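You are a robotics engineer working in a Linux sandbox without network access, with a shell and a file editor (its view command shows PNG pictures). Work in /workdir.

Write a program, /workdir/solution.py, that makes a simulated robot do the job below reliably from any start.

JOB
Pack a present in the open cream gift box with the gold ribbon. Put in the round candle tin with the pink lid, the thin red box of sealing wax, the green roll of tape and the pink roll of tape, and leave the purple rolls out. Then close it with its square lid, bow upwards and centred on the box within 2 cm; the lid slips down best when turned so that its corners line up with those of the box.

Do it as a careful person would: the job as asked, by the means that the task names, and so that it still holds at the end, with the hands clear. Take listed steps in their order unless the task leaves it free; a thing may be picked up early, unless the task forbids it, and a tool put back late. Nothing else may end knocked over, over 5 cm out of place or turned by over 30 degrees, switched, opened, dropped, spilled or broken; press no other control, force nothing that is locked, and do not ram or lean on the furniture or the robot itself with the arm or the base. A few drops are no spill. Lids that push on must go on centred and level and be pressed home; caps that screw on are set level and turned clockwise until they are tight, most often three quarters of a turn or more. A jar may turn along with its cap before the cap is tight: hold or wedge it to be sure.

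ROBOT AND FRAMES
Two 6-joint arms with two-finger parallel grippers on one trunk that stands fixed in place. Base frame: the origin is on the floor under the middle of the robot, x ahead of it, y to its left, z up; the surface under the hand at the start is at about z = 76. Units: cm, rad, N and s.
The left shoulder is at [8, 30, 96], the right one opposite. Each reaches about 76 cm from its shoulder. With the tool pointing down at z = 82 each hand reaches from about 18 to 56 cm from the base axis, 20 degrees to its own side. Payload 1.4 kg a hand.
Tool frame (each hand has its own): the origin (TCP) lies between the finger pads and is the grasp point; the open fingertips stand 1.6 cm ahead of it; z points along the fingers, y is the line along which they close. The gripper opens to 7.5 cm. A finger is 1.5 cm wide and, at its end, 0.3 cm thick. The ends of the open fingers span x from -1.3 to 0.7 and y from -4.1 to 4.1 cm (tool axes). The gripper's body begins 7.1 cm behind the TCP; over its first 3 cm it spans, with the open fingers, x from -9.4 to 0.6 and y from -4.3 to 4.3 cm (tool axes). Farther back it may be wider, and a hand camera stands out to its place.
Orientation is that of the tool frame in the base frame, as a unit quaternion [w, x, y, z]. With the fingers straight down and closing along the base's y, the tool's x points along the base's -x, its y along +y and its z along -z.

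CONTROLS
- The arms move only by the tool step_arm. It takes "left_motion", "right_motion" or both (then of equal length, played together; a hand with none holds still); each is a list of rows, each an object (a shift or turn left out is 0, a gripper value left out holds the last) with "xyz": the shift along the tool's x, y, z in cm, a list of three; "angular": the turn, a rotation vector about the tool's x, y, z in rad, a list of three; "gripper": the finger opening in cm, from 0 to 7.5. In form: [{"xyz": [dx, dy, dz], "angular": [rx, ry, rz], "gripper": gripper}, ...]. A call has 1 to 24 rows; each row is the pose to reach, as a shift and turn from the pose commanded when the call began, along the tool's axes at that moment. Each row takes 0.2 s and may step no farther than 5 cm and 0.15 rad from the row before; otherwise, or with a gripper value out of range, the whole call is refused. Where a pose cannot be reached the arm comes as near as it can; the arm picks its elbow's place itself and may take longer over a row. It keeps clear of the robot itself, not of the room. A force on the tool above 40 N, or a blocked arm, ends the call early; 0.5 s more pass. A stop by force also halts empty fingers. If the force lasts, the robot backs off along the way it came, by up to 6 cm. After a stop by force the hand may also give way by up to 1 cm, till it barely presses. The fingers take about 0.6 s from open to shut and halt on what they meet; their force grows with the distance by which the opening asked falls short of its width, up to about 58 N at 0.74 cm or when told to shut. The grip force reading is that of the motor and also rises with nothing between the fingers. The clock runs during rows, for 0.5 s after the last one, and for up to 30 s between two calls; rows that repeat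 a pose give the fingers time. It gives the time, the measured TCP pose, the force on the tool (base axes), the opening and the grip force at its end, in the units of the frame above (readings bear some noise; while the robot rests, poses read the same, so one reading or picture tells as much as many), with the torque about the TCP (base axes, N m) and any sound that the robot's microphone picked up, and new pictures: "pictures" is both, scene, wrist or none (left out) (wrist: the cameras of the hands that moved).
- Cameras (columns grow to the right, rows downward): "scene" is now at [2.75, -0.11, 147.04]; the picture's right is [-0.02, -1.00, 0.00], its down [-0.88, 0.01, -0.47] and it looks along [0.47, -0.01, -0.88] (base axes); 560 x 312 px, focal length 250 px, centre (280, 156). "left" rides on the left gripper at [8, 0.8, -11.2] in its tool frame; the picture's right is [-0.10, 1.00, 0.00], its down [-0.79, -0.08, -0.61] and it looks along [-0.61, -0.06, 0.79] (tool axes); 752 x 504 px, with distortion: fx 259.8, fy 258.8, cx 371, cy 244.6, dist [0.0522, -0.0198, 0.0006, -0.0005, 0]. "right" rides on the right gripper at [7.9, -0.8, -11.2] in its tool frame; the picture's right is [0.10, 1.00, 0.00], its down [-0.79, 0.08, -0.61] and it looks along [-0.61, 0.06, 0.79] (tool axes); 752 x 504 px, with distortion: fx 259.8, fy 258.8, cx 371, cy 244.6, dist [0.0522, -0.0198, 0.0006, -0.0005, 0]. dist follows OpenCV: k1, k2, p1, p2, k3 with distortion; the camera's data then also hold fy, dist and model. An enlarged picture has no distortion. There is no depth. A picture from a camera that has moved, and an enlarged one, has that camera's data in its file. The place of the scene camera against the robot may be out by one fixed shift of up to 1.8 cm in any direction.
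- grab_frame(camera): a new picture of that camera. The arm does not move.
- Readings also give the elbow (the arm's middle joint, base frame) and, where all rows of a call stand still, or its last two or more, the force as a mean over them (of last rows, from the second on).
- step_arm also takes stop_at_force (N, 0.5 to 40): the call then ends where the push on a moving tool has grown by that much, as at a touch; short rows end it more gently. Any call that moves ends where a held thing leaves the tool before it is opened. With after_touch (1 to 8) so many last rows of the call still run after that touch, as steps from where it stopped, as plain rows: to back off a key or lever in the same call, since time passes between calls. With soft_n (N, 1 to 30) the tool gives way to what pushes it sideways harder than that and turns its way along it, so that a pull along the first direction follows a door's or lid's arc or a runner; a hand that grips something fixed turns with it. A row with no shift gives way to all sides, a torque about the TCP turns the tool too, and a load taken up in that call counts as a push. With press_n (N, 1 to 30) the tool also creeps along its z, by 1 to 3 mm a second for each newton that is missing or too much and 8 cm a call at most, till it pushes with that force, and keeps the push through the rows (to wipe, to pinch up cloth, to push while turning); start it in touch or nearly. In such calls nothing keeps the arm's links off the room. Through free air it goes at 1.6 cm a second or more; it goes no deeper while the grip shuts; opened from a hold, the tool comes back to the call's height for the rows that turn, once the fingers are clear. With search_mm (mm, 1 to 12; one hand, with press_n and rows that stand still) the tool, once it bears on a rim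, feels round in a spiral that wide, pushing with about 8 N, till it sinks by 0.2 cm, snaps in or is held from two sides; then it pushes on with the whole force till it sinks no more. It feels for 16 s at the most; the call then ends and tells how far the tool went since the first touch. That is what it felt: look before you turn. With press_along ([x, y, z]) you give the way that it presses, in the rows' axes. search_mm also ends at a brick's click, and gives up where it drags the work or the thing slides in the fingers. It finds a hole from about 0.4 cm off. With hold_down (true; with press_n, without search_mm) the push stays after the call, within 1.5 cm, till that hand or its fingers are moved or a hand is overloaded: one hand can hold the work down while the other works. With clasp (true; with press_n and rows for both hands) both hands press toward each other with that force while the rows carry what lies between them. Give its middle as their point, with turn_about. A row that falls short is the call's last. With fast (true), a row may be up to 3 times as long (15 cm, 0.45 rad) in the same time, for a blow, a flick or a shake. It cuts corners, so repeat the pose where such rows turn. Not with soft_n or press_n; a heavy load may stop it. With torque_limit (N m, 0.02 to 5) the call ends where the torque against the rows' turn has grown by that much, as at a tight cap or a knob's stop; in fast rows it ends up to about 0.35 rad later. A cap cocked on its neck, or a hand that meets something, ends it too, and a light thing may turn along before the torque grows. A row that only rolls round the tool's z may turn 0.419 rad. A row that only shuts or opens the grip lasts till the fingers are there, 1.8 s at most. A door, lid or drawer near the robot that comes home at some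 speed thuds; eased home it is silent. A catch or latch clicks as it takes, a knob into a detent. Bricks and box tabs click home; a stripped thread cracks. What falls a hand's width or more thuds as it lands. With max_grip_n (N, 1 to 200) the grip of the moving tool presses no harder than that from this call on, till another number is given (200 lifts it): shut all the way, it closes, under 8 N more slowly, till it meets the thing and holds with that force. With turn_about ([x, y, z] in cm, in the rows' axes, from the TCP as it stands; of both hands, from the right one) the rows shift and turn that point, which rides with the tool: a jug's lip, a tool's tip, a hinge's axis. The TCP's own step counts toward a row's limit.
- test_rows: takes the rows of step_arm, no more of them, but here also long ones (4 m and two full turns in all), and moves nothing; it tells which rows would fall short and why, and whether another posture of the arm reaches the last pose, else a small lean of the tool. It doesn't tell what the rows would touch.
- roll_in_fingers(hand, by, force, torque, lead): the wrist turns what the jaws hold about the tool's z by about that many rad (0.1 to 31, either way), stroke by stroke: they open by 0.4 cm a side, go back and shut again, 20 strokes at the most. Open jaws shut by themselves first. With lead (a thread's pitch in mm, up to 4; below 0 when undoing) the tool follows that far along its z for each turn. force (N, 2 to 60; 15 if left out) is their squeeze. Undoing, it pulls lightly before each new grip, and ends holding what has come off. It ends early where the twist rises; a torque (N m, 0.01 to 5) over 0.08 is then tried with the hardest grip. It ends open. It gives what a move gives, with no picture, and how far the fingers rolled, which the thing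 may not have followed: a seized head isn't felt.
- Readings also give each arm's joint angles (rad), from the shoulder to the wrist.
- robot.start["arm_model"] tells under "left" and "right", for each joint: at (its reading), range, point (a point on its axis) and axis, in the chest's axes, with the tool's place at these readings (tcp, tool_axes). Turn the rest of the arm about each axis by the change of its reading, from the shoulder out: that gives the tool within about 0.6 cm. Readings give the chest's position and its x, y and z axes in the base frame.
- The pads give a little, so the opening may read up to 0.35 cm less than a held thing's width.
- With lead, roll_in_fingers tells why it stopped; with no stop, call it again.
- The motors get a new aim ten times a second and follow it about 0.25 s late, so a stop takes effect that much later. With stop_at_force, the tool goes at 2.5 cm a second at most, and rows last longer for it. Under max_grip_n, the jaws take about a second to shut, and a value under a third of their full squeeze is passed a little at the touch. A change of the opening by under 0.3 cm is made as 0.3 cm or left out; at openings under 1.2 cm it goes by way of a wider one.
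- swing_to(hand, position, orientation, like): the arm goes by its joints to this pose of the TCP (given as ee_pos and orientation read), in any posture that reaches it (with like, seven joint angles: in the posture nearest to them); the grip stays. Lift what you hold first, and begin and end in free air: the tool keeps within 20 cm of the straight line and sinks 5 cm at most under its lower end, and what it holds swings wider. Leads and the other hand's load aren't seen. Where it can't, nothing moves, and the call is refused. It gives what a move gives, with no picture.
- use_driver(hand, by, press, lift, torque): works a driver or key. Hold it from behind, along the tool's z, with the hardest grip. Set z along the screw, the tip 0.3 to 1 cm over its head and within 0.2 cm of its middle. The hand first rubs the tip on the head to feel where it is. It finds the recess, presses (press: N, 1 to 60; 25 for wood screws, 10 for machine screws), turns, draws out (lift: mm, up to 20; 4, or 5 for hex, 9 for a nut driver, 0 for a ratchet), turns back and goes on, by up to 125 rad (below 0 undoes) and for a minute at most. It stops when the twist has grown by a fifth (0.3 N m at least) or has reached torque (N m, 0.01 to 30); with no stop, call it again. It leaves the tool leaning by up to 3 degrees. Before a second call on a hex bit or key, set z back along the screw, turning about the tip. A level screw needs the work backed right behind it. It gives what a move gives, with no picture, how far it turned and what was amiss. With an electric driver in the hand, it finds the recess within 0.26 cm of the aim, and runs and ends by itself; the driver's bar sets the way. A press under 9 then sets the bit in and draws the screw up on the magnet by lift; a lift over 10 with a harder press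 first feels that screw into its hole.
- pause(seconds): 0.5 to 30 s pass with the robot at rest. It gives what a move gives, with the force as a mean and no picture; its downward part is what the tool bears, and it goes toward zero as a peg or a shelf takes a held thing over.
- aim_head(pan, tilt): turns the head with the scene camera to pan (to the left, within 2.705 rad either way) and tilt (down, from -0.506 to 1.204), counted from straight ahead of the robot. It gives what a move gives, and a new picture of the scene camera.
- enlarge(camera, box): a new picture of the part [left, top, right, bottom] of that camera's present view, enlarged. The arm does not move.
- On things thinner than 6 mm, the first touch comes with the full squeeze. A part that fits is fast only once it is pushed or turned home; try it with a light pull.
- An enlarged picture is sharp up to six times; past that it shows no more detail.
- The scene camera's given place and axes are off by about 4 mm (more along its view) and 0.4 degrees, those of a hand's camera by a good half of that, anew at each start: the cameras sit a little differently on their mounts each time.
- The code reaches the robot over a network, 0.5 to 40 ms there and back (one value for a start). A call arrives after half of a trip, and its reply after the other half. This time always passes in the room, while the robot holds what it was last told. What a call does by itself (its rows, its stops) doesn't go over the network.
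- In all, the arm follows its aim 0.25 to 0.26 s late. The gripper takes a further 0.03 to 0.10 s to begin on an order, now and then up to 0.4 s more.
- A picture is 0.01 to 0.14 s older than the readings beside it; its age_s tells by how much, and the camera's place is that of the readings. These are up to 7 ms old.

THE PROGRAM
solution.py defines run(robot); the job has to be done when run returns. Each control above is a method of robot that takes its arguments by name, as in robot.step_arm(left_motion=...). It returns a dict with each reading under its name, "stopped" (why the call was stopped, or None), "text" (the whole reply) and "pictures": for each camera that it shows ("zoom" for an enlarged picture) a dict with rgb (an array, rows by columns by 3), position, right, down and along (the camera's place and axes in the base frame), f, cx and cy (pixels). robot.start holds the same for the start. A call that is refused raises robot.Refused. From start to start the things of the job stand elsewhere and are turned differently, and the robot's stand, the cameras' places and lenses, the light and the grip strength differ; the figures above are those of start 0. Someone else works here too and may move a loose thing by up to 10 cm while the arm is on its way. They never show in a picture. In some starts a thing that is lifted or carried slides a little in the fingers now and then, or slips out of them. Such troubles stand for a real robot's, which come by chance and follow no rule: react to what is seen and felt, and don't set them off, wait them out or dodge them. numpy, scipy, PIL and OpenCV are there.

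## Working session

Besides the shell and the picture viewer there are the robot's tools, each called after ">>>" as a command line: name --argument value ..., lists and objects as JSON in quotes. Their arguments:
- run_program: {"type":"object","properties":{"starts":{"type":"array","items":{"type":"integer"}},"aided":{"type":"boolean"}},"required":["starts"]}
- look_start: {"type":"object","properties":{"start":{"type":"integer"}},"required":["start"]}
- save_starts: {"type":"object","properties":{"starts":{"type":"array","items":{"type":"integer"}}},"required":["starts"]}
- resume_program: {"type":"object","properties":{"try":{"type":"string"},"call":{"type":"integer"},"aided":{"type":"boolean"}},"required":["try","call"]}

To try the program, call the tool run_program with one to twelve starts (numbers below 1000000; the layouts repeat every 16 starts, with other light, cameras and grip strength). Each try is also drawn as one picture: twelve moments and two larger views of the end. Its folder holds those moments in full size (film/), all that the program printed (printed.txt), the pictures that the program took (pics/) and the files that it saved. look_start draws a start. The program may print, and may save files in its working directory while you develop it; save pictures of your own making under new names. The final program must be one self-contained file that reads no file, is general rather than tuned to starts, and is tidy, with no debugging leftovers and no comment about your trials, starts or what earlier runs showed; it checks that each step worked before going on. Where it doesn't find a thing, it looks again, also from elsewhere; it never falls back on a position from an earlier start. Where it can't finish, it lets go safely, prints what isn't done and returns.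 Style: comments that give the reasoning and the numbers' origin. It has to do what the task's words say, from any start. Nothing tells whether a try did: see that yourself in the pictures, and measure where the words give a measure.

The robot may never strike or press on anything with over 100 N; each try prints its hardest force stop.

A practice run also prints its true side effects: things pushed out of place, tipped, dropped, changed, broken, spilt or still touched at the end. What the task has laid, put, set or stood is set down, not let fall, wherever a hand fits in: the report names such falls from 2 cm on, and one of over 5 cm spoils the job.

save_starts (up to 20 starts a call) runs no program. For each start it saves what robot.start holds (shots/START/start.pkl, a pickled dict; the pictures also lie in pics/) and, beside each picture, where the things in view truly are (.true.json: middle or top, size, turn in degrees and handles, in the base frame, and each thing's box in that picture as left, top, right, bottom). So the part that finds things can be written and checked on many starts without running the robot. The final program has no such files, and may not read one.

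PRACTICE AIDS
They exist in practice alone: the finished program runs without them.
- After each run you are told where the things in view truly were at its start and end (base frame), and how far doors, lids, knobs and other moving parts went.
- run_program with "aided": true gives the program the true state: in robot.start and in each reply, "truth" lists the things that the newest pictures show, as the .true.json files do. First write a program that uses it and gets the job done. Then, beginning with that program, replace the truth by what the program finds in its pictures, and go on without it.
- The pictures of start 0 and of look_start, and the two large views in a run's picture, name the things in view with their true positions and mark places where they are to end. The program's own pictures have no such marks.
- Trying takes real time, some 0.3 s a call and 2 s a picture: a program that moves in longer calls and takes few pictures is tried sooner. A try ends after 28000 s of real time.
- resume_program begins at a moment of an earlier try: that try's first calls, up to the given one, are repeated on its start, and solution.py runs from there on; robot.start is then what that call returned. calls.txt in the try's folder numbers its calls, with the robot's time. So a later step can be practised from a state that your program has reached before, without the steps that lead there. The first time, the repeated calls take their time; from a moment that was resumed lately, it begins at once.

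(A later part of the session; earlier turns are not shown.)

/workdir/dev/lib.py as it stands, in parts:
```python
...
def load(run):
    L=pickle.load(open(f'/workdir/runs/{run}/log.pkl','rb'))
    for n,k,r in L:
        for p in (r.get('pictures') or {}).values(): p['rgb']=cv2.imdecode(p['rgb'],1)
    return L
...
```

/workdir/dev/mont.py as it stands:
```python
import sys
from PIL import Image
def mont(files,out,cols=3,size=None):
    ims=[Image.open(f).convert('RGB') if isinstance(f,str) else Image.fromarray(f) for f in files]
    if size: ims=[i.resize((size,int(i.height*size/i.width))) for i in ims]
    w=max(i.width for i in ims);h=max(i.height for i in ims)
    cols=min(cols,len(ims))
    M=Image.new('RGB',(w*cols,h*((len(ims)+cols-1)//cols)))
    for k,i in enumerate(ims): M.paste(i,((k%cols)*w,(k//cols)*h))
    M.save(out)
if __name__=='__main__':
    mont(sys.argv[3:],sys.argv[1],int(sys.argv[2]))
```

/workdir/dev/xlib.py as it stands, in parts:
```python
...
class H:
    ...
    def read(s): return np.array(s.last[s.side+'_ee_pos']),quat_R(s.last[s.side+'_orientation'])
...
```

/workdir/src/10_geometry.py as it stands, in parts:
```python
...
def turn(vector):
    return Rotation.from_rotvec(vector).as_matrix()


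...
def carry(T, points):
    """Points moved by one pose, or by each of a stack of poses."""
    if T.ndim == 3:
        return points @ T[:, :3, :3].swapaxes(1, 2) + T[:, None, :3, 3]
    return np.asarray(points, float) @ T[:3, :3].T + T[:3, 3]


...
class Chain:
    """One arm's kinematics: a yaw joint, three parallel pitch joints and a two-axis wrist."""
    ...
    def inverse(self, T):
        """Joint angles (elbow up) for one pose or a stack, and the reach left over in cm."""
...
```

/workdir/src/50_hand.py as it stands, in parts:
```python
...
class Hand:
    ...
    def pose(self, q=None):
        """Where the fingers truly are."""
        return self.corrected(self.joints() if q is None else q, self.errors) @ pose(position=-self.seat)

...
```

View /tmp/a.png

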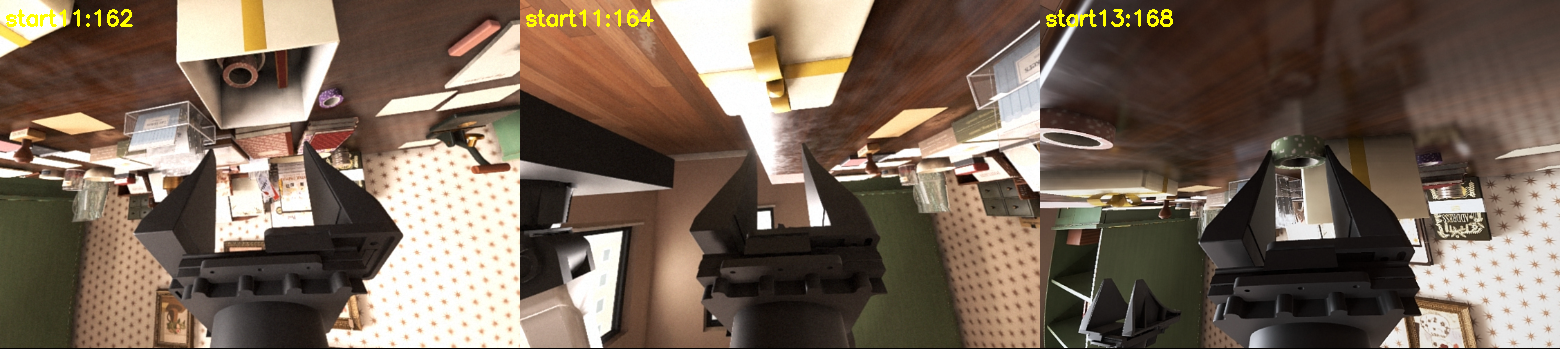

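```bash
cd /workdir && cat > dev/steps.py <<'E'
"""steps.py RUN side a b: commanded and read motion per call"""
exec(open('/workdir/dev/lib.py').read())
run,s,a,b=sys.argv[1],sys.argv[2],int(sys.argv[3]),int(sys.argv[4])
C=[e for e in pickle.load(open(f'/workdir/runs/{run}/log.pkl','rb')) if e[0]!='note']
ch=Chain(C[0][2],s)
def rd(r):
    w,x,y,z=r[s+'_orientation']; return pose(Rotation.from_quat([x,y,z,w]).as_matrix(),r[s+'_ee_pos'])
aim=rd(C[0][2]); last=aim
for j,(n,k,r) in enumerate(C[:b+1]):
    if n=='step_arm' and s+'_motion' in k:
        row=k[s+'_motion'][-1]; old=aim; aim=aim@pose(turn(row['angular']),row['xyz'])
        if r['stopped']: aim=rd(r)
        if j>=a: print(j,len(k[s+'_motion']),'cmd',(aim-old)[:3,3],'moved',(rd(r)-last)[:3,3],'lead mrad',np.round(1000*(ch.inverse(aim)[0]-ch.inverse(rd(r))[0])).astype(int),'F',r[s+'_contact_force'])
        last=rd(r)
    if n=='swing_to' and k['hand']==s: aim=pose(Rotation.from_quat(np.roll(k['orientation'],-1)).as_matrix(),k['position']); last=rd(r)
E
python3 dev/steps.py 020_start13 left 138 147; python3 dev/steps.py 020_start13 left 172 178;  python3 dev/steps.py 020_start13 left 200 205; python3 dev/steps.py 020_start21 left 134 141
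cat > /tmp/c.py <<'E'
exec(open('/workdir/dev/lib.py').read())
for run,i in (('020_start13',18),('020_start24',113)):
    C=[e for e in pickle.load(open(f'runs/{run}/log.pkl','rb')) if e[0]!='note']; s='right'
    r=C[i][2]; w,x,y,z=r[s+'_orientation']; T=pose(Rotation.from_quat([x,y,z,w]).as_matrix(),r[s+'_ee_pos'])
    print(run,T[:3,3],'z',T[:3,2],np.array(r[s+'_joint angles']),'cam',carry(T,[7.9,-.8,-11.2]),'elbow',r['right_elbow'],'wrist',carry(T,[-4.4,0,-20]),len(C[i][1]['right_motion']))
E
python3 /tmp/c.py; cat dev/x_body.py
```

```text
138 5 cmd [-0.13  0.21 -4.95] moved [ 0.08  0.12 -3.77] lead mrad [ 3 12 -2 -4  3  2] F [5.6, -3.8, 0.7]
139 1 cmd [-0.15  0.04  0.46] moved [-0.21 -0.02 -0.04] lead mrad [ 3 -1  5 -7  6  0] F [-0.9, 1.2, -0.9]
140 4 cmd [-0.13  0.13 -3.6 ] moved [-0.12  0.08 -3.06] lead mrad [  2   6  12 -19   6   1] F [3.1, -1.8, 2.1]
141 1 cmd [ 0.16 -0.07  1.02] moved [-0.06  0.15 -0.45] lead mrad [  2 -15  -5   1   6   3] F [6.0, -4.6, -0.7]
142 1 cmd [ 0.12 -0.22  0.75] moved [-0.05 -0.07  0.24] lead mrad [  2 -18 -17   8   4   4] F [-1.1, 0.7, -2.8]
143 1 cmd [ 0.2  -0.1   0.51] moved [ 0.24 -0.21  0.64] lead mrad [  0 -19 -11   3   2   3] F [4.4, -3.3, -3.1]
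144 3 cmd [-0.26  0.29 -3.35] moved [ 0.04 -0.07 -1.36] lead mrad [ -2  20 -11   3   1   1] F [1.7, -1.1, 2.3]
145 1 cmd [-0.02  0.18 -0.58] moved [-0.21  0.35 -1.1 ] lead mrad [ -1  14 -18   4   1   0] F [-4.0, 2.5, 0.0]
146 1 cmd [ 0.29 -0.37  1.32] moved [ 0.15 -0.22  0.22] lead mrad [  0 -11 -13   3   4   0] F [0.7, -0.2, -2.1]
147 1 cmd [-0.27  0.24 -1.73] moved [ 0.24 -0.23 -0.14] lead mrad [ 0 10  8 -6  8 -1] F [1.5, -0.5, 1.9]
172 1 cmd [0.21 0.25 0.15] moved [0.29 0.07 0.07] lead mrad [-2  6 -6  1  2  2] F [-5.0, 2.2, -0.7]
174 4 cmd [-0.27 -0.78 -3.56] moved [ 0.07 -0.58 -3.04] lead mrad [ 6  9  6 -9 10 11] F [3.6, -1.8, 1.3]
175 4 cmd [-0.27 -0.4  -2.82] moved [-0.5  -0.42 -2.91] lead mrad [  4  10   4 -16  10   9] F [3.5, -1.1, 0.4]
176 1 cmd [ 0.62 -0.1   1.32] moved [ 0.32 -0.12  0.08] lead mrad [  1 -11  -2  -4   9   1] F [9.5, -5.2, -1.7]
177 1 cmd [0.07 0.09 0.37] moved [-0.06  0.16 -0.04] lead mrad [ -1 -16  -8   0   4  -5] F [1.2, -1.6, -1.3]
178 1 cmd [ 0.03 -0.12  0.38] moved [ 0.37 -0.12  0.76] lead mrad [ 1 -9 -8  8 -1 -3] F [11.9, -6.0, -1.8]
200 1 cmd [ 0.07 -0.06  0.38] moved [0.07 0.03 0.16] lead mrad [  3 -16  -9   1   0   1] F [1.4, -0.3, -2.2]
201 4 cmd [-0.14 -0.53 -3.75] moved [ 0.01 -0.79 -2.14] lead mrad [ 3 11 -3 -8 10  6] F [-0.2, 0.6, 1.4]
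202 1 cmd [ 0.27  0.09 -0.07] moved [ 0.09  0.06 -0.14] lead mrad [ 0 13 -8 -9  8  3] F [-4.0, 2.6, 0.6]
203 3 cmd [ 0.12 -0.6  -1.55] moved [ 0.25 -0.54 -1.54] lead mrad [ 2 12 -5 -8  6  0] F [3.7, -1.8, -0.6]
204 2 cmd [-0.1  -0.14 -1.  ] moved [ 0.24 -0.25 -0.41] lead mrad [ 3 21 -4 -2  5  0] F [-4.1, 3.5, 2.5]
205 3 cmd [0. 0. 0.] moved [ 0.02 -0.01  0.01] lead mrad [ 2 21 -3 -2  3 -1] F [-2.2, 0.8, 1.8]
020_start13 [ 27.19 -36.49  92.77] z [ 0.54 -0.18 -0.82] [-0.28 -0.6   0.    2.52  0.62  1.6   0.  ] cam [ 14.69 -33.44  97.56] elbow [-6.29, -26.49, 117.79] wrist [ 19.96 -33.89 111.75] 10
020_start24 [ 27.55 -31.26  92.6 ] z [ 0.52 -0.1  -0.85] [-0.03 -0.57  0.    2.5   0.67  1.66  0.19] cam [ 15.08 -29.19  97.95] elbow [-6.29, -29.6, 118.2] wrist [ 20.84 -30.19 111.92] 10
def run(robot):
    import re
    h = Hand(robot, 'right')
    def edge_of(R, point, y, z):
        xs = np.arange(23, 5, -0.75); rows = []
        for x in xs:
            s = inv(h.aim) @ pose(R, np.array([x, y, z]) - R @ point)
            rows.append({"xyz": s[:3, 3].tolist(), "angular": Rotation.from_matrix(s[:3, :3]).as_rotvec().tolist()})
        t = robot.test_rows(right_motion=rows)['text']
        m = re.search(r'\(row (\d+): (\w+ \w+)', t)
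        return '%5.1f%s' % (xs[int(m[1]) - 1], 'b' if 'arm' in m[2] else 'j') if m else '   -  '
    for tilt in (0.6, 0.25):
        for z in (84, 86, 87, 88, 89, 90, 91, 92, 94, 97, 100):
            note('cam', tilt, z, *[edge_of(tool_axes(0, tilt), np.array([7.9, -.8, -11.2]), y, z) for y in (-45, -37, -30, -22, -14, -5, 5)])
    for z in (78, 82, 86, 90):
        note('tcp', z, *[edge_of(tool_axes(1.3, 0), np.zeros(3), y, z) for y in (-30, -22, -14, -5, 5)])
```

```bash
cd /workdir && ls && wc -l src/*.py
```

```text
__pycache__
dev
keep
pics
runs
shots
solution.py
src
start0
tab.py
    6 src/00_head.py
  135 src/10_geometry.py
  117 src/20_things.py
  219 src/30_vision.py
   91 src/40_gripper.py
  225 src/50_hand.py
  162 src/60_plan.py
  150 src/70_world.py
  399 src/80_job.py
 1504 total
```

```bash
cd /workdir && cat src/00_head.py src/10_geometry.py src/20_things.py
```

```text
"""Pack a present."""
import copy

import cv2
import numpy as np
from scipy.spatial.transform import Rotation


# ---------------------------------------------------------------------------
# Geometry. A pose is a 4 x 4 matrix; lengths are in cm, angles in rad.
# ---------------------------------------------------------------------------

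X, Y, Z = np.eye(3)
DOWN = np.diag([-1.0, 1.0, -1.0])  # tool axes, fingers down, camera toward the robot


def turn(vector):
    return Rotation.from_rotvec(vector).as_matrix()


def pose(rotation=np.eye(3), position=(0, 0, 0)):
    rotation, position = np.asarray(rotation), np.asarray(position)
    T = np.zeros(np.broadcast_shapes(rotation.shape[:-2], position.shape[:-1]) + (4, 4))
    T[..., :3, :3], T[..., :3, 3], T[..., 3, 3] = rotation, position, 1
    return T


def inv(T):
    return pose(T[:3, :3].T, -T[:3, :3].T @ T[:3, 3])


def carry(T, points):
    """Points moved by one pose, or by each of a stack of poses."""
    if T.ndim == 3:
        return points @ T[:, :3, :3].swapaxes(1, 2) + T[:, None, :3, 3]
    return np.asarray(points, float) @ T[:3, :3].T + T[:3, 3]


def shifted(T, shift):
    return pose(T[..., :3, :3], T[..., :3, 3] + shift)


def nudge(step, pivot):
    """The rigid motion that turns by step[3:] about pivot and shifts by step[:3]."""
    R = turn(step[3:])
    return pose(R, pivot - R @ pivot + step[:3])


def difference(A, B):
    """The shift and turn, in base axes, that take pose B to pose A."""
    return np.r_[A[:3, 3] - B[:3, 3], Rotation.from_matrix(A[:3, :3] @ B[:3, :3].T).as_rotvec()]


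def between(A, B, share):
    return nudge(share * difference(B, A), A[:3, 3]) @ A


def upright(x, y, z, yaw=0.0):
    return pose(turn(yaw * Z), (x, y, z))


def yaw_of(T):
    return float(np.arctan2(T[1, 0], T[0, 0]))


def lean_of(T):
    return float(np.arccos(np.clip(T[2, 2], -1, 1)))


def wrap(angle, period=2 * np.pi):
    return (angle + period / 2) % period - period / 2


def tool_axes(heading, tilt, roll=0.0):
    """Fingers leaning by tilt from straight down toward heading, and by roll to their side."""
    return turn(heading * Z) @ turn(roll * X) @ turn(-tilt * Y) @ DOWN


class Chain:
    """One arm's kinematics: a yaw joint, three parallel pitch joints and a two-axis wrist."""

    def __init__(self, start, side):
        model = start["arm_model"][side]
        chest = pose(np.transpose(start["chest axes"]), start["chest position"])
        real = np.linalg.norm(model["axis"], axis=1) > 0.5  # one listed joint is a dummy
        self.zero = np.array(model["at"])[real]
        self.limits = np.array(model["range"])[real]
        self.points = carry(chest, np.array(model["point"])[real])
        axes = np.array(model["axis"])[real] @ chest[:3, :3].T
        self.axes = axes / np.linalg.norm(axes, axis=1)[:, None]
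        tool = Rotation.from_matrix(np.transpose(model["tool_axes"])).as_matrix()
        self.tool = chest @ pose(tool, model["tcp"])
        # Take as reference the posture whose last axis lies in the arm's plane:
        # from there the wrist's three turns are plain Euler angles.
        pitch, yaw, roll = self.axes[3:]
        angle = -np.arctan((roll @ pitch) / (np.cross(yaw, roll) @ pitch))
        square = nudge(np.r_[0, 0, 0, angle * yaw], self.points[4])
        self.zero[4] += angle
        self.tool = square @ self.tool
        self.points[5], self.axes[5] = carry(square, self.points[5]), square[:3, :3] @ roll
        self.wrist = self.points[5] + self.axes[5] * ((self.points[4] - self.points[5]) @ self.axes[5])
        self.base = self.points[0]

    def forward(self, q):
        T = np.eye(4)
        for angle, axis, point in zip(q - self.zero, self.axes, self.points):
            T = T @ nudge(np.r_[0, 0, 0, angle * axis], point)
        return T @ self.tool

    def inverse(self, T):
        """Joint angles (elbow up) for one pose or a stack, and the reach left over in cm."""
        stack = T.reshape(-1, 4, 4) @ inv(self.tool)
        pitch, yaw, roll = self.axes[3:]
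        ahead = np.cross(pitch, Z)

        def planar(points):  # place in the arm's plane, as a complex number
            return (points - self.base) @ ahead + 1j * points[..., 2]

        wrist = stack[:, :3, :3] @ self.wrist + stack[:, :3, 3] - self.base
        azimuth = np.arctan2(wrist @ pitch, wrist @ ahead)
        frame = np.c_[pitch, yaw, np.cross(pitch, yaw)]
        rest = frame.T @ turn(-azimuth[:, None] * Z) @ stack[:, :3, :3] @ frame
        total = np.arctan2(-rest[:, 1, 2], rest[:, 2, 2])
        side = np.arcsin(np.clip(rest[:, 0, 2], -1, 1))
        spin = np.arctan2(-rest[:, 0, 1], rest[:, 0, 0]) * np.sign(roll @ frame[:, 2])
        shoulder, elbow, hinge = planar(self.points[1:4])
        upper, fore = elbow - shoulder, hinge - elbow
        span = (np.hypot(wrist[:, 0], wrist[:, 1]) + 1j * (wrist[:, 2] + self.base[2])
                - (planar(self.wrist) - hinge) * np.exp(-1j * total) - shoulder)
        a, b, c = abs(upper), abs(fore), np.abs(span)
        bend = np.arccos(np.clip((c * c - a * a - b * b) / (2 * a * b), -1, 1))
        first = np.angle(upper * (a + b * np.exp(-1j * bend)) / span)
        second = bend - np.angle(upper / fore)
        q = self.zero + np.c_[azimuth * self.axes[0, 2], first, second,
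                              total - first - second, side, spin]
        spare = a + b - c
        return (q, spare) if T.ndim == 3 else (q[0], spare[0])

    def margin(self, q):
        """How far the joint nearest to one of its ends is from it."""
        return np.minimum(q - self.limits[:, 0], self.limits[:, 1] - q).min(axis=-1)


# ---------------------------------------------------------------------------
# The things. Each has its origin in the middle of its underside. Sizes were
# measured in calibrated pictures and are good to about half a millimetre.
# ---------------------------------------------------------------------------

DESK = 76.0
BOX_HALF, BOX_HEIGHT, BOX_WALL, BOX_FLOOR = 6.54, 9.7, 0.17, 0.38
LID_HALF, LID_HEIGHT, LID_ROUNDING, RIBBON_HALF, KNOT_TOP = 6.96, 3.08, 0.35, 0.87, 5.2
LID_DEPTH = 2.6  # how far the lid slips down over the box
TIN_RADIUS, TIN_HEIGHT = 3.35, 1.8
TAPE_RADIUS, TAPE_BORE, TAPE_HEIGHT = 2.2, 1.44, 1.52
WAX_THICK, WAX_LONG, WAX_WIDE = 1.44, 10.84, 4.62
SIDES = np.array([X, Y, -X, -Y])


def edge(start, end, bright, spacing=0.5, trim=0.3):
    """Samples of a straight edge: rows of point, tangent and the way to its brighter side."""
    length = np.linalg.norm(end - start)
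    tangent = (end - start) / length
    at = np.linspace(trim, length - trim, max(2, int(length / spacing)))[:, None]
    return np.c_[start + at * tangent, np.tile(np.r_[tangent, bright], (len(at), 1))]


def circle(radius, height, outward, count):
    angle = np.arange(count) * 2 * np.pi / count
    spoke = np.c_[np.cos(angle), np.sin(angle), 0 * angle]
    return np.c_[radius * spoke + height * Z, np.cross(Z, spoke), outward * spoke]


def box_outline(eye):
    """The box's silhouette, and the near rims, which are brighter than the shaded inside."""
    h, top, edges = BOX_HALF, BOX_HEIGHT * Z, []
    for n, t in zip(SIDES, np.roll(SIDES, -1, 0)):
        faces_eye = eye @ n > h
        if faces_eye:
            inner = (h - BOX_WALL) * n + top
            edges += [edge(inner - h * t, inner + h * t, n), edge(h * (n - t), h * (n + t), Z)]
        else:
            edges.append(edge(h * (n - t) + top, h * (n + t) + top, -n))
        if faces_eye != (eye @ t > h):
            edges.append(edge(h * (n + t), h * (n + t) + top, -t if faces_eye else -n))
    return np.vstack(edges)


def lid_outline(eye):
    """The lid's silhouette and the ribbon, which runs along its y; the bow's loops lie along x."""
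    h, r, edges = LID_HALF, LID_ROUNDING, []
    for n, t in zip(SIDES, np.roll(SIDES, -1, 0)):
        if eye @ n > h:
            middle, inward = h * n, Z
        else:  # the line of sight grazes the rounded upper edge
            core = (h - r) * n + (LID_HEIGHT - r) * Z
            inward = (eye - core) @ n * Z - (eye - core) @ Z * n
            inward /= np.linalg.norm(inward)
            middle = core - r * inward
        edges.append(edge(middle - h * t, middle + h * t, inward, trim=0.7))
    for n in (X, -X):
        for t in (Y, -Y):
            foot = RIBBON_HALF * n + LID_HEIGHT * Z
            edges.append(edge(foot + 2.5 * t, foot + (h - r) * t, n))
    return np.vstack(edges)


def tin_outline(eye):
    """The bright metal ring round the label, just inside the lid's rolled edge."""
    return circle(TIN_RADIUS - 0.1, TIN_HEIGHT - 0.08, -1, 48)


def tape_outline(eye):
    return np.vstack([circle(TAPE_RADIUS, TAPE_HEIGHT, -1, 32), circle(TAPE_BORE, TAPE_HEIGHT, 1, 20)])


def wax_outline(width, height):
    """The upper face of the wax box, whose length is along x: its 0.15 cm wide gold border."""
    half = np.array([WAX_LONG, width, 0]) / 2
    edges = [edge(half * (n - t) + height * Z, half * (n + t) + height * Z, -n, spacing)
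             for n, t, spacing in zip(SIDES, np.roll(SIDES, -1, 0), [0.12, 0.5] * 2)]
    edges += [edge(half * (n - X) - 0.15 * n + height * Z, half * (n + X) - 0.15 * n + height * Z, n, 1.0, 0.6)
              for n in (Y, -Y) if width < height]
    return lambda eye: np.vstack(edges)


def gap(out, up):
    """Signed distance from a prism, given those from its sides and from its top."""
    return np.where((out > 0) & (up > 0), np.hypot(out, up), np.maximum(out, up))


class Shape:
    """half: half the length and width; period: the turn after which it looks the same (0: round)."""

    def __init__(self, outline, half, height, period):
        self.outline, self.half, self.height, self.period = outline, np.array(half), height, period
        if period:
            foot = np.vstack([np.linspace(n - t, n + t, 6)[:-1] * [*half, 0]
                              for n, t in zip(SIDES, np.roll(SIDES, -1, 0))])
        else:
            foot = circle(half[0], 0, 1, 16)[:, :3]
        self.foot, self.hull = foot, np.vstack([foot, foot + height * Z])

    def outside(self, points):
        """Signed distance from the footprint to points given in the shape's own frame."""
        if self.period:
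            return gap(np.abs(points[..., 0]) - self.half[0], np.abs(points[..., 1]) - self.half[1])
        return np.hypot(points[..., 0], points[..., 1]) - self.half[0]

    def distance(self, points):
        return gap(self.outside(points), points[..., 2] - self.height)


BOX = Shape(box_outline, [BOX_HALF] * 2, BOX_HEIGHT, np.pi / 2)
LID = Shape(lid_outline, [LID_HALF] * 2, LID_HEIGHT, np.pi)
TIN = Shape(tin_outline, [TIN_RADIUS] * 2, TIN_HEIGHT, 0)
TAPE = Shape(tape_outline, [TAPE_RADIUS] * 2, TAPE_HEIGHT, 0)
WAX = Shape(wax_outline(WAX_THICK, WAX_WIDE), [WAX_LONG / 2, WAX_THICK / 2], WAX_WIDE, np.pi)
WAX_FLAT = Shape(wax_outline(WAX_WIDE, WAX_THICK), [WAX_LONG / 2, WAX_WIDE / 2], WAX_THICK, np.pi)
```

```bash
cd /workdir && cat src/50_hand.py
```

```text
# ---------------------------------------------------------------------------
# One arm: its readings, its calibration and its moves.
# ---------------------------------------------------------------------------

WORK_MIDDLE = np.array([45.0, 0.0, DESK])
# What may lie between the readings and the truth: an offset in each joint (the wrist's are the
# large ones), a shift and turn of the tool, and a shift and turn of the whole arm against the
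# desk as the scene camera places it. Once these are fitted, LOOK_NOISE is what remains.
CALIBRATION_SPREAD = np.array([0.015, 0.015, 0.015, 0.04, 0.04, 0.05,
                               0.7, 0.7, 0.7, 0.006, 0.006, 0.006,
                               1.2, 1.2, 0.6, 0.007, 0.007, 0.007])
LOOK_NOISE = np.array([0.1, 0.1, 0.08, 0.003, 0.003, 0.003])
# How far each joint trails its command through friction, and how much more than a small step
# must be commanded within that band; both fitted to the readings after small random steps.
DEAD_BAND = np.array([0.004, 0.012, 0.005, 0.004, 0.005, 0.004])
STICKINESS = np.array([0.7, 3.0, 1.0, 0.7, 1.5, 1.0])
CLEAR_HEIGHT = DESK + 15  # over the box (9.7) and the rack of stickers behind it (13)
# The robot's own platform, as test_rows outlines it, and the parts of the hand that may meet it
# or the shoulder: the camera and the corners of the rail, as balls.
PLATFORM_FRONT, PLATFORM_TOP, SHOULDER_RADIUS = 17.4, 86.2, 5.5
OUTERMOST = np.array([(7.9, 0, -11.2, 2.0)] + [(x, y, -6.5, 1.2) for x in (0.6, -9.4) for y in (-4.3, 4.3)]
                     + [(0, y, 1.6, 1.2) for y in (-4, 4)])


class Setback(Exception):
    """A step didn't work out; the job has to look again."""


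def steps(A, B, shift, angle):
    apart = difference(A, B)
    return 1 + int(max(np.linalg.norm(apart[:3]) / shift, np.linalg.norm(apart[3:]) / angle))


class Hand:
    def __init__(self, robot, side):
        self.robot, self.side = robot, side
        self.chain = Chain(robot.start, side)
        self.reply = robot.start
        self.aim = self.reading()  # the pose last commanded, in terms of the readings
        self.mount = inv(self.reading()) @ View(robot.start["pictures"][side]).given
        self.sag = np.zeros(6)
        self.load = self.grip = None  # the thing that it holds, and the tool's pose in its frame
        self.origin = None  # where it stood as it took that up
        self.way_out = []  # the poses by which it came into a tight place
        self.calibrated = self.adrift = False
        self.seat = np.zeros(3)
        self.errors = np.zeros(len(CALIBRATION_SPREAD))
        self.doubt = np.diag(CALIBRATION_SPREAD ** 2)

    def reading(self):
        w, x, y, z = self.reply[self.side + "_orientation"]
        return pose(Rotation.from_quat([x, y, z, w]).as_matrix(), self.reply[self.side + "_ee_pos"])

    def opening(self):
        return self.reply[self.side + "_opening"]

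    def holds(self):
        """Whether the fingers stand at the load's width, less the 0.2 cm that their pads give."""
        return -0.7 < self.opening() - (width_of(self.load.shape) - 0.2) < 0.4

    def joints(self):
        return self.chain.inverse(self.reading())[0]

    def corrected(self, q, errors):
        """The tool frame to which the camera's nominal mount refers."""
        return (nudge(errors[12:], WORK_MIDDLE) @ self.chain.forward(q + errors[:6])
                @ nudge(errors[6:12], np.zeros(3)))

    def pose(self, q=None):
        """Where the fingers truly are."""
        return self.corrected(self.joints() if q is None else q, self.errors) @ pose(position=-self.seat)

    def solve(self, T):
        """The readings at which the fingers truly stand at T (one pose or a stack), and the
        ease of that posture: under 0 it can't be taken, from 1 on it is comfortable."""
        bare = (inv(nudge(self.errors[12:], WORK_MIDDLE)) @ T @ pose(position=self.seat)
                @ inv(nudge(self.errors[6:12], np.zeros(3))))
        q, spare = self.chain.inverse(bare)
        q = q - self.errors[:6]
        balls = carry(bare, OUTERMOST[:, :3])
        room = np.minimum(gap(balls[..., 0] - PLATFORM_FRONT, balls[..., 2] - PLATFORM_TOP),
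                          np.linalg.norm(balls - self.chain.points[1], axis=-1) - SHOULDER_RADIUS)
        room = (room - OUTERMOST[:, 3]).min(-1)
        # Near full stretch the arm follows badly, and so does a wrist bent by over 1.2 rad.
        return q, np.minimum.reduce([(spare - 0.8) / 2.2, (1.2 - q[..., 3]) / 0.15, (room - 0.3) / 1.5,
                                     (self.chain.margin(q) - 0.1) / 0.2])

    def locate(self, view):
        """Give a picture of this hand's camera its best pose, and mask the gripper in it."""
        view.joints = self.chain.inverse(view.given @ inv(self.mount))[0]
        view.tool = self.pose(view.joints)
        frame = self.corrected(view.joints, self.errors)
        view.pose = frame @ self.mount
        view.pivot = frame[:3, 3]
        view.slopes = np.transpose([difference(self.corrected(view.joints, self.errors + 1e-4 * e), frame)
                                    for e in np.eye(len(self.errors))]) / 1e-4
        view.doubt = view.slopes @ self.doubt @ view.slopes.T + np.diag(LOOK_NOISE ** 2)
        return view

    def look(self):
        view = self.locate(View(self.robot.grab_frame(camera=self.side)["pictures"][self.side]))
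        hide_gripper(view, view.tool, self.opening())
        return view

    def learn(self, fit):
        """Kalman update of the calibration from where a fit found the camera."""
        view = fit.view
        gain = self.doubt @ view.slopes.T @ np.linalg.inv(view.doubt)
        self.errors = self.errors + gain @ fit.step[:6]
        self.doubt = self.doubt - gain @ (view.doubt - fit.covariance[:6, :6]) @ gain.T

    def send(self, aims, opening=None, **options):
        """Play commanded poses as rows, 24 to a call. Raises Setback if a call is cut short."""
        for first in range(0, len(aims), 24):
            rows = []
            for T in aims[first:first + 24]:
                step = inv(self.aim) @ T
                rows.append({"xyz": step[:3, 3].tolist(),
                             "angular": Rotation.from_matrix(step[:3, :3]).as_rotvec().tolist()})
                if opening is not None:
                    rows[-1]["gripper"] = float(np.clip(opening, 0, OPEN))
            self.reply = self.robot.step_arm(**{self.side + "_motion": rows}, **options)
            self.aim = T
            if self.reply["stopped"] or "out of reach" in self.reply["text"]:
                note('STOPPED', self.reply["stopped"], [l for l in self.reply["text"].split("\n") if "reach" in l])
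                # The next rows count from about where the hand stands, until `anchor` makes it exact.
                self.aim, self.sag, self.adrift = self.reading(), np.zeros(6), True
                raise Setback(self.reply["stopped"] or f"the {self.side} hand fell short")

    def anchor(self):
        """In free air: make the commanded pose known again, by the one command that names it outright."""
        here = {argument: list(self.reply[f"{self.side}_{name}"]) for argument, name in (
            ("position", "ee_pos"), ("orientation", "orientation"), ("like", "joint angles"))}
        aim, self.reply = self.reading(), self.robot.swing_to(hand=self.side, **here)
        self.aim, self.sag, self.adrift = aim, np.zeros(6), False

    def play(self, postures, opening=None, pace=3.5):
        """Pass through these joint readings, at most `pace` cm to a row.

        Friction lets each joint trail its command by a dead band, so the command leads by as
        much. Whatever trails beyond the band is sag, and is added too.
        """
        q, aims = self.joints(), [self.aim]
        lead = self.chain.inverse(self.aim)[0] - q
        drag = np.clip(lead - self.sag, -DEAD_BAND, DEAD_BAND)
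        self.sag = np.clip(lead - drag, -2.5 * DEAD_BAND, 2.5 * DEAD_BAND)
        for posture in postures:
            drag = np.clip(drag + STICKINESS * (posture - q), -DEAD_BAND, DEAD_BAND)
            q, start, end = posture, aims[-1], self.chain.forward(posture + drag + self.sag)
            rows = steps(start, end, pace + 1, 0.14)
            aims += [between(start, end, k / rows) for k in range(1, rows + 1)]
        self.send(aims[1:], opening)

    def within_reach(self, T):
        """T, leaning outward if it is too far for the arm, or moved outward if it is too near."""
        out = (T[:3, 3] - self.chain.base) * (1, 1, 0)
        out /= np.linalg.norm(out)
        amount = np.arange(50)[:, None]
        leaning = pose(turn(np.radians(amount) * np.cross(out, Z)) @ T[:3, :3], T[:3, 3])
        choices = np.stack([leaning, shifted(T, 0.15 * amount * (out + X))], 1).reshape(-1, 4, 4)
        return choices[np.minimum(self.solve(choices)[1], 0).argmax()]

    def aloft(self, T):
        """T, raised until the hand and its load pass over everything."""
        points = np.vstack([gripper_cloud(OPEN), CAMERA[:, :3] + (1.5, 0, 1.5)]
                           + ([carry(inv(self.grip), self.load.shape.hull)] if self.load else []))
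        for _ in range(3):
            T = self.within_reach(shifted(T, max(CLEAR_HEIGHT - carry(T, points)[:, 2].min(), 0) * Z))
        return T

    def line(self, start, end, pace):
        rows = steps(start, end, pace, min(0.1, pace / 10))
        return [self.solve(self.within_reach(between(start, end, k / rows)))[0] for k in range(1, rows + 1)]

    def glide(self, T, opening=None, pace=2.0):
        self.play(self.line(self.pose(), T, pace), opening, pace)

    def travel(self, T, opening=None):
        """Rise, swing across by the joints, and come down to T."""
        if self.adrift:
            self.glide(self.aloft(shifted(self.pose(), 2 * Z)), opening)
            self.anchor()
        up, over = self.aloft(self.pose()), self.aloft(T)
        start, end = self.solve(up)[0], self.solve(over)[0]
        rows = max(steps(up, over, 3.0, 0.11), int(np.abs(end - start).max() / 0.11))
        across = [self.solve(self.aloft(self.pose(q)))[0] for q in np.linspace(start, end, rows + 1)[1:]]
        self.play(self.line(self.pose(), up, 2.0) + across + self.line(over, T, 2.0), opening)

    def settle(self, T, tolerance=0.12, tries=5):
        """Creep onto T. Returns how far off the hand stays, which is much only if it is blocked."""
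        target = self.solve(self.within_reach(T))[0]
        for attempt in range(tries + 1):
            miss = difference(self.pose(), self.pose(target))
            if attempt == tries or np.linalg.norm(miss * [1, 1, 0.7, 6, 6, 6]) < tolerance:
                note('  settle', attempt, miss[:3], np.degrees(miss[3:]))
                return miss[:3]
            self.play([target])

    def enter(self, T, tolerance, tries=4):
        """One careful leg into a tight place. Returns how far off the hand stays."""
        self.way_out.append(self.pose())
        self.glide(T, pace=0.8)
        return self.settle(T, tolerance, tries)

    def back_out(self):
        while self.way_out:
            self.glide(self.way_out.pop(), pace=1.0)

    def let_go(self, opening):
        self.load = None
        self.send([self.aim] * 3, opening)

    def shut(self, force):
        """Grip with this force, and return the opening at which the fingers came to rest."""
        self.send([self.aim] * 6, 0, max_grip_n=force)
        return self.opening()

    def park(self):
        """Off to the side, where the arm hides nothing from the head, but still over the desk."""
        side = 1 if self.side == "left" else -1
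        T = pose(tool_axes(0.26 * side, 0.2), (38, 42 * side, 96))
        if np.linalg.norm(difference(self.pose(), T)) > 4 or not self.load and self.opening() < OPEN - 1:
            self.travel(T, None if self.load else OPEN)
```

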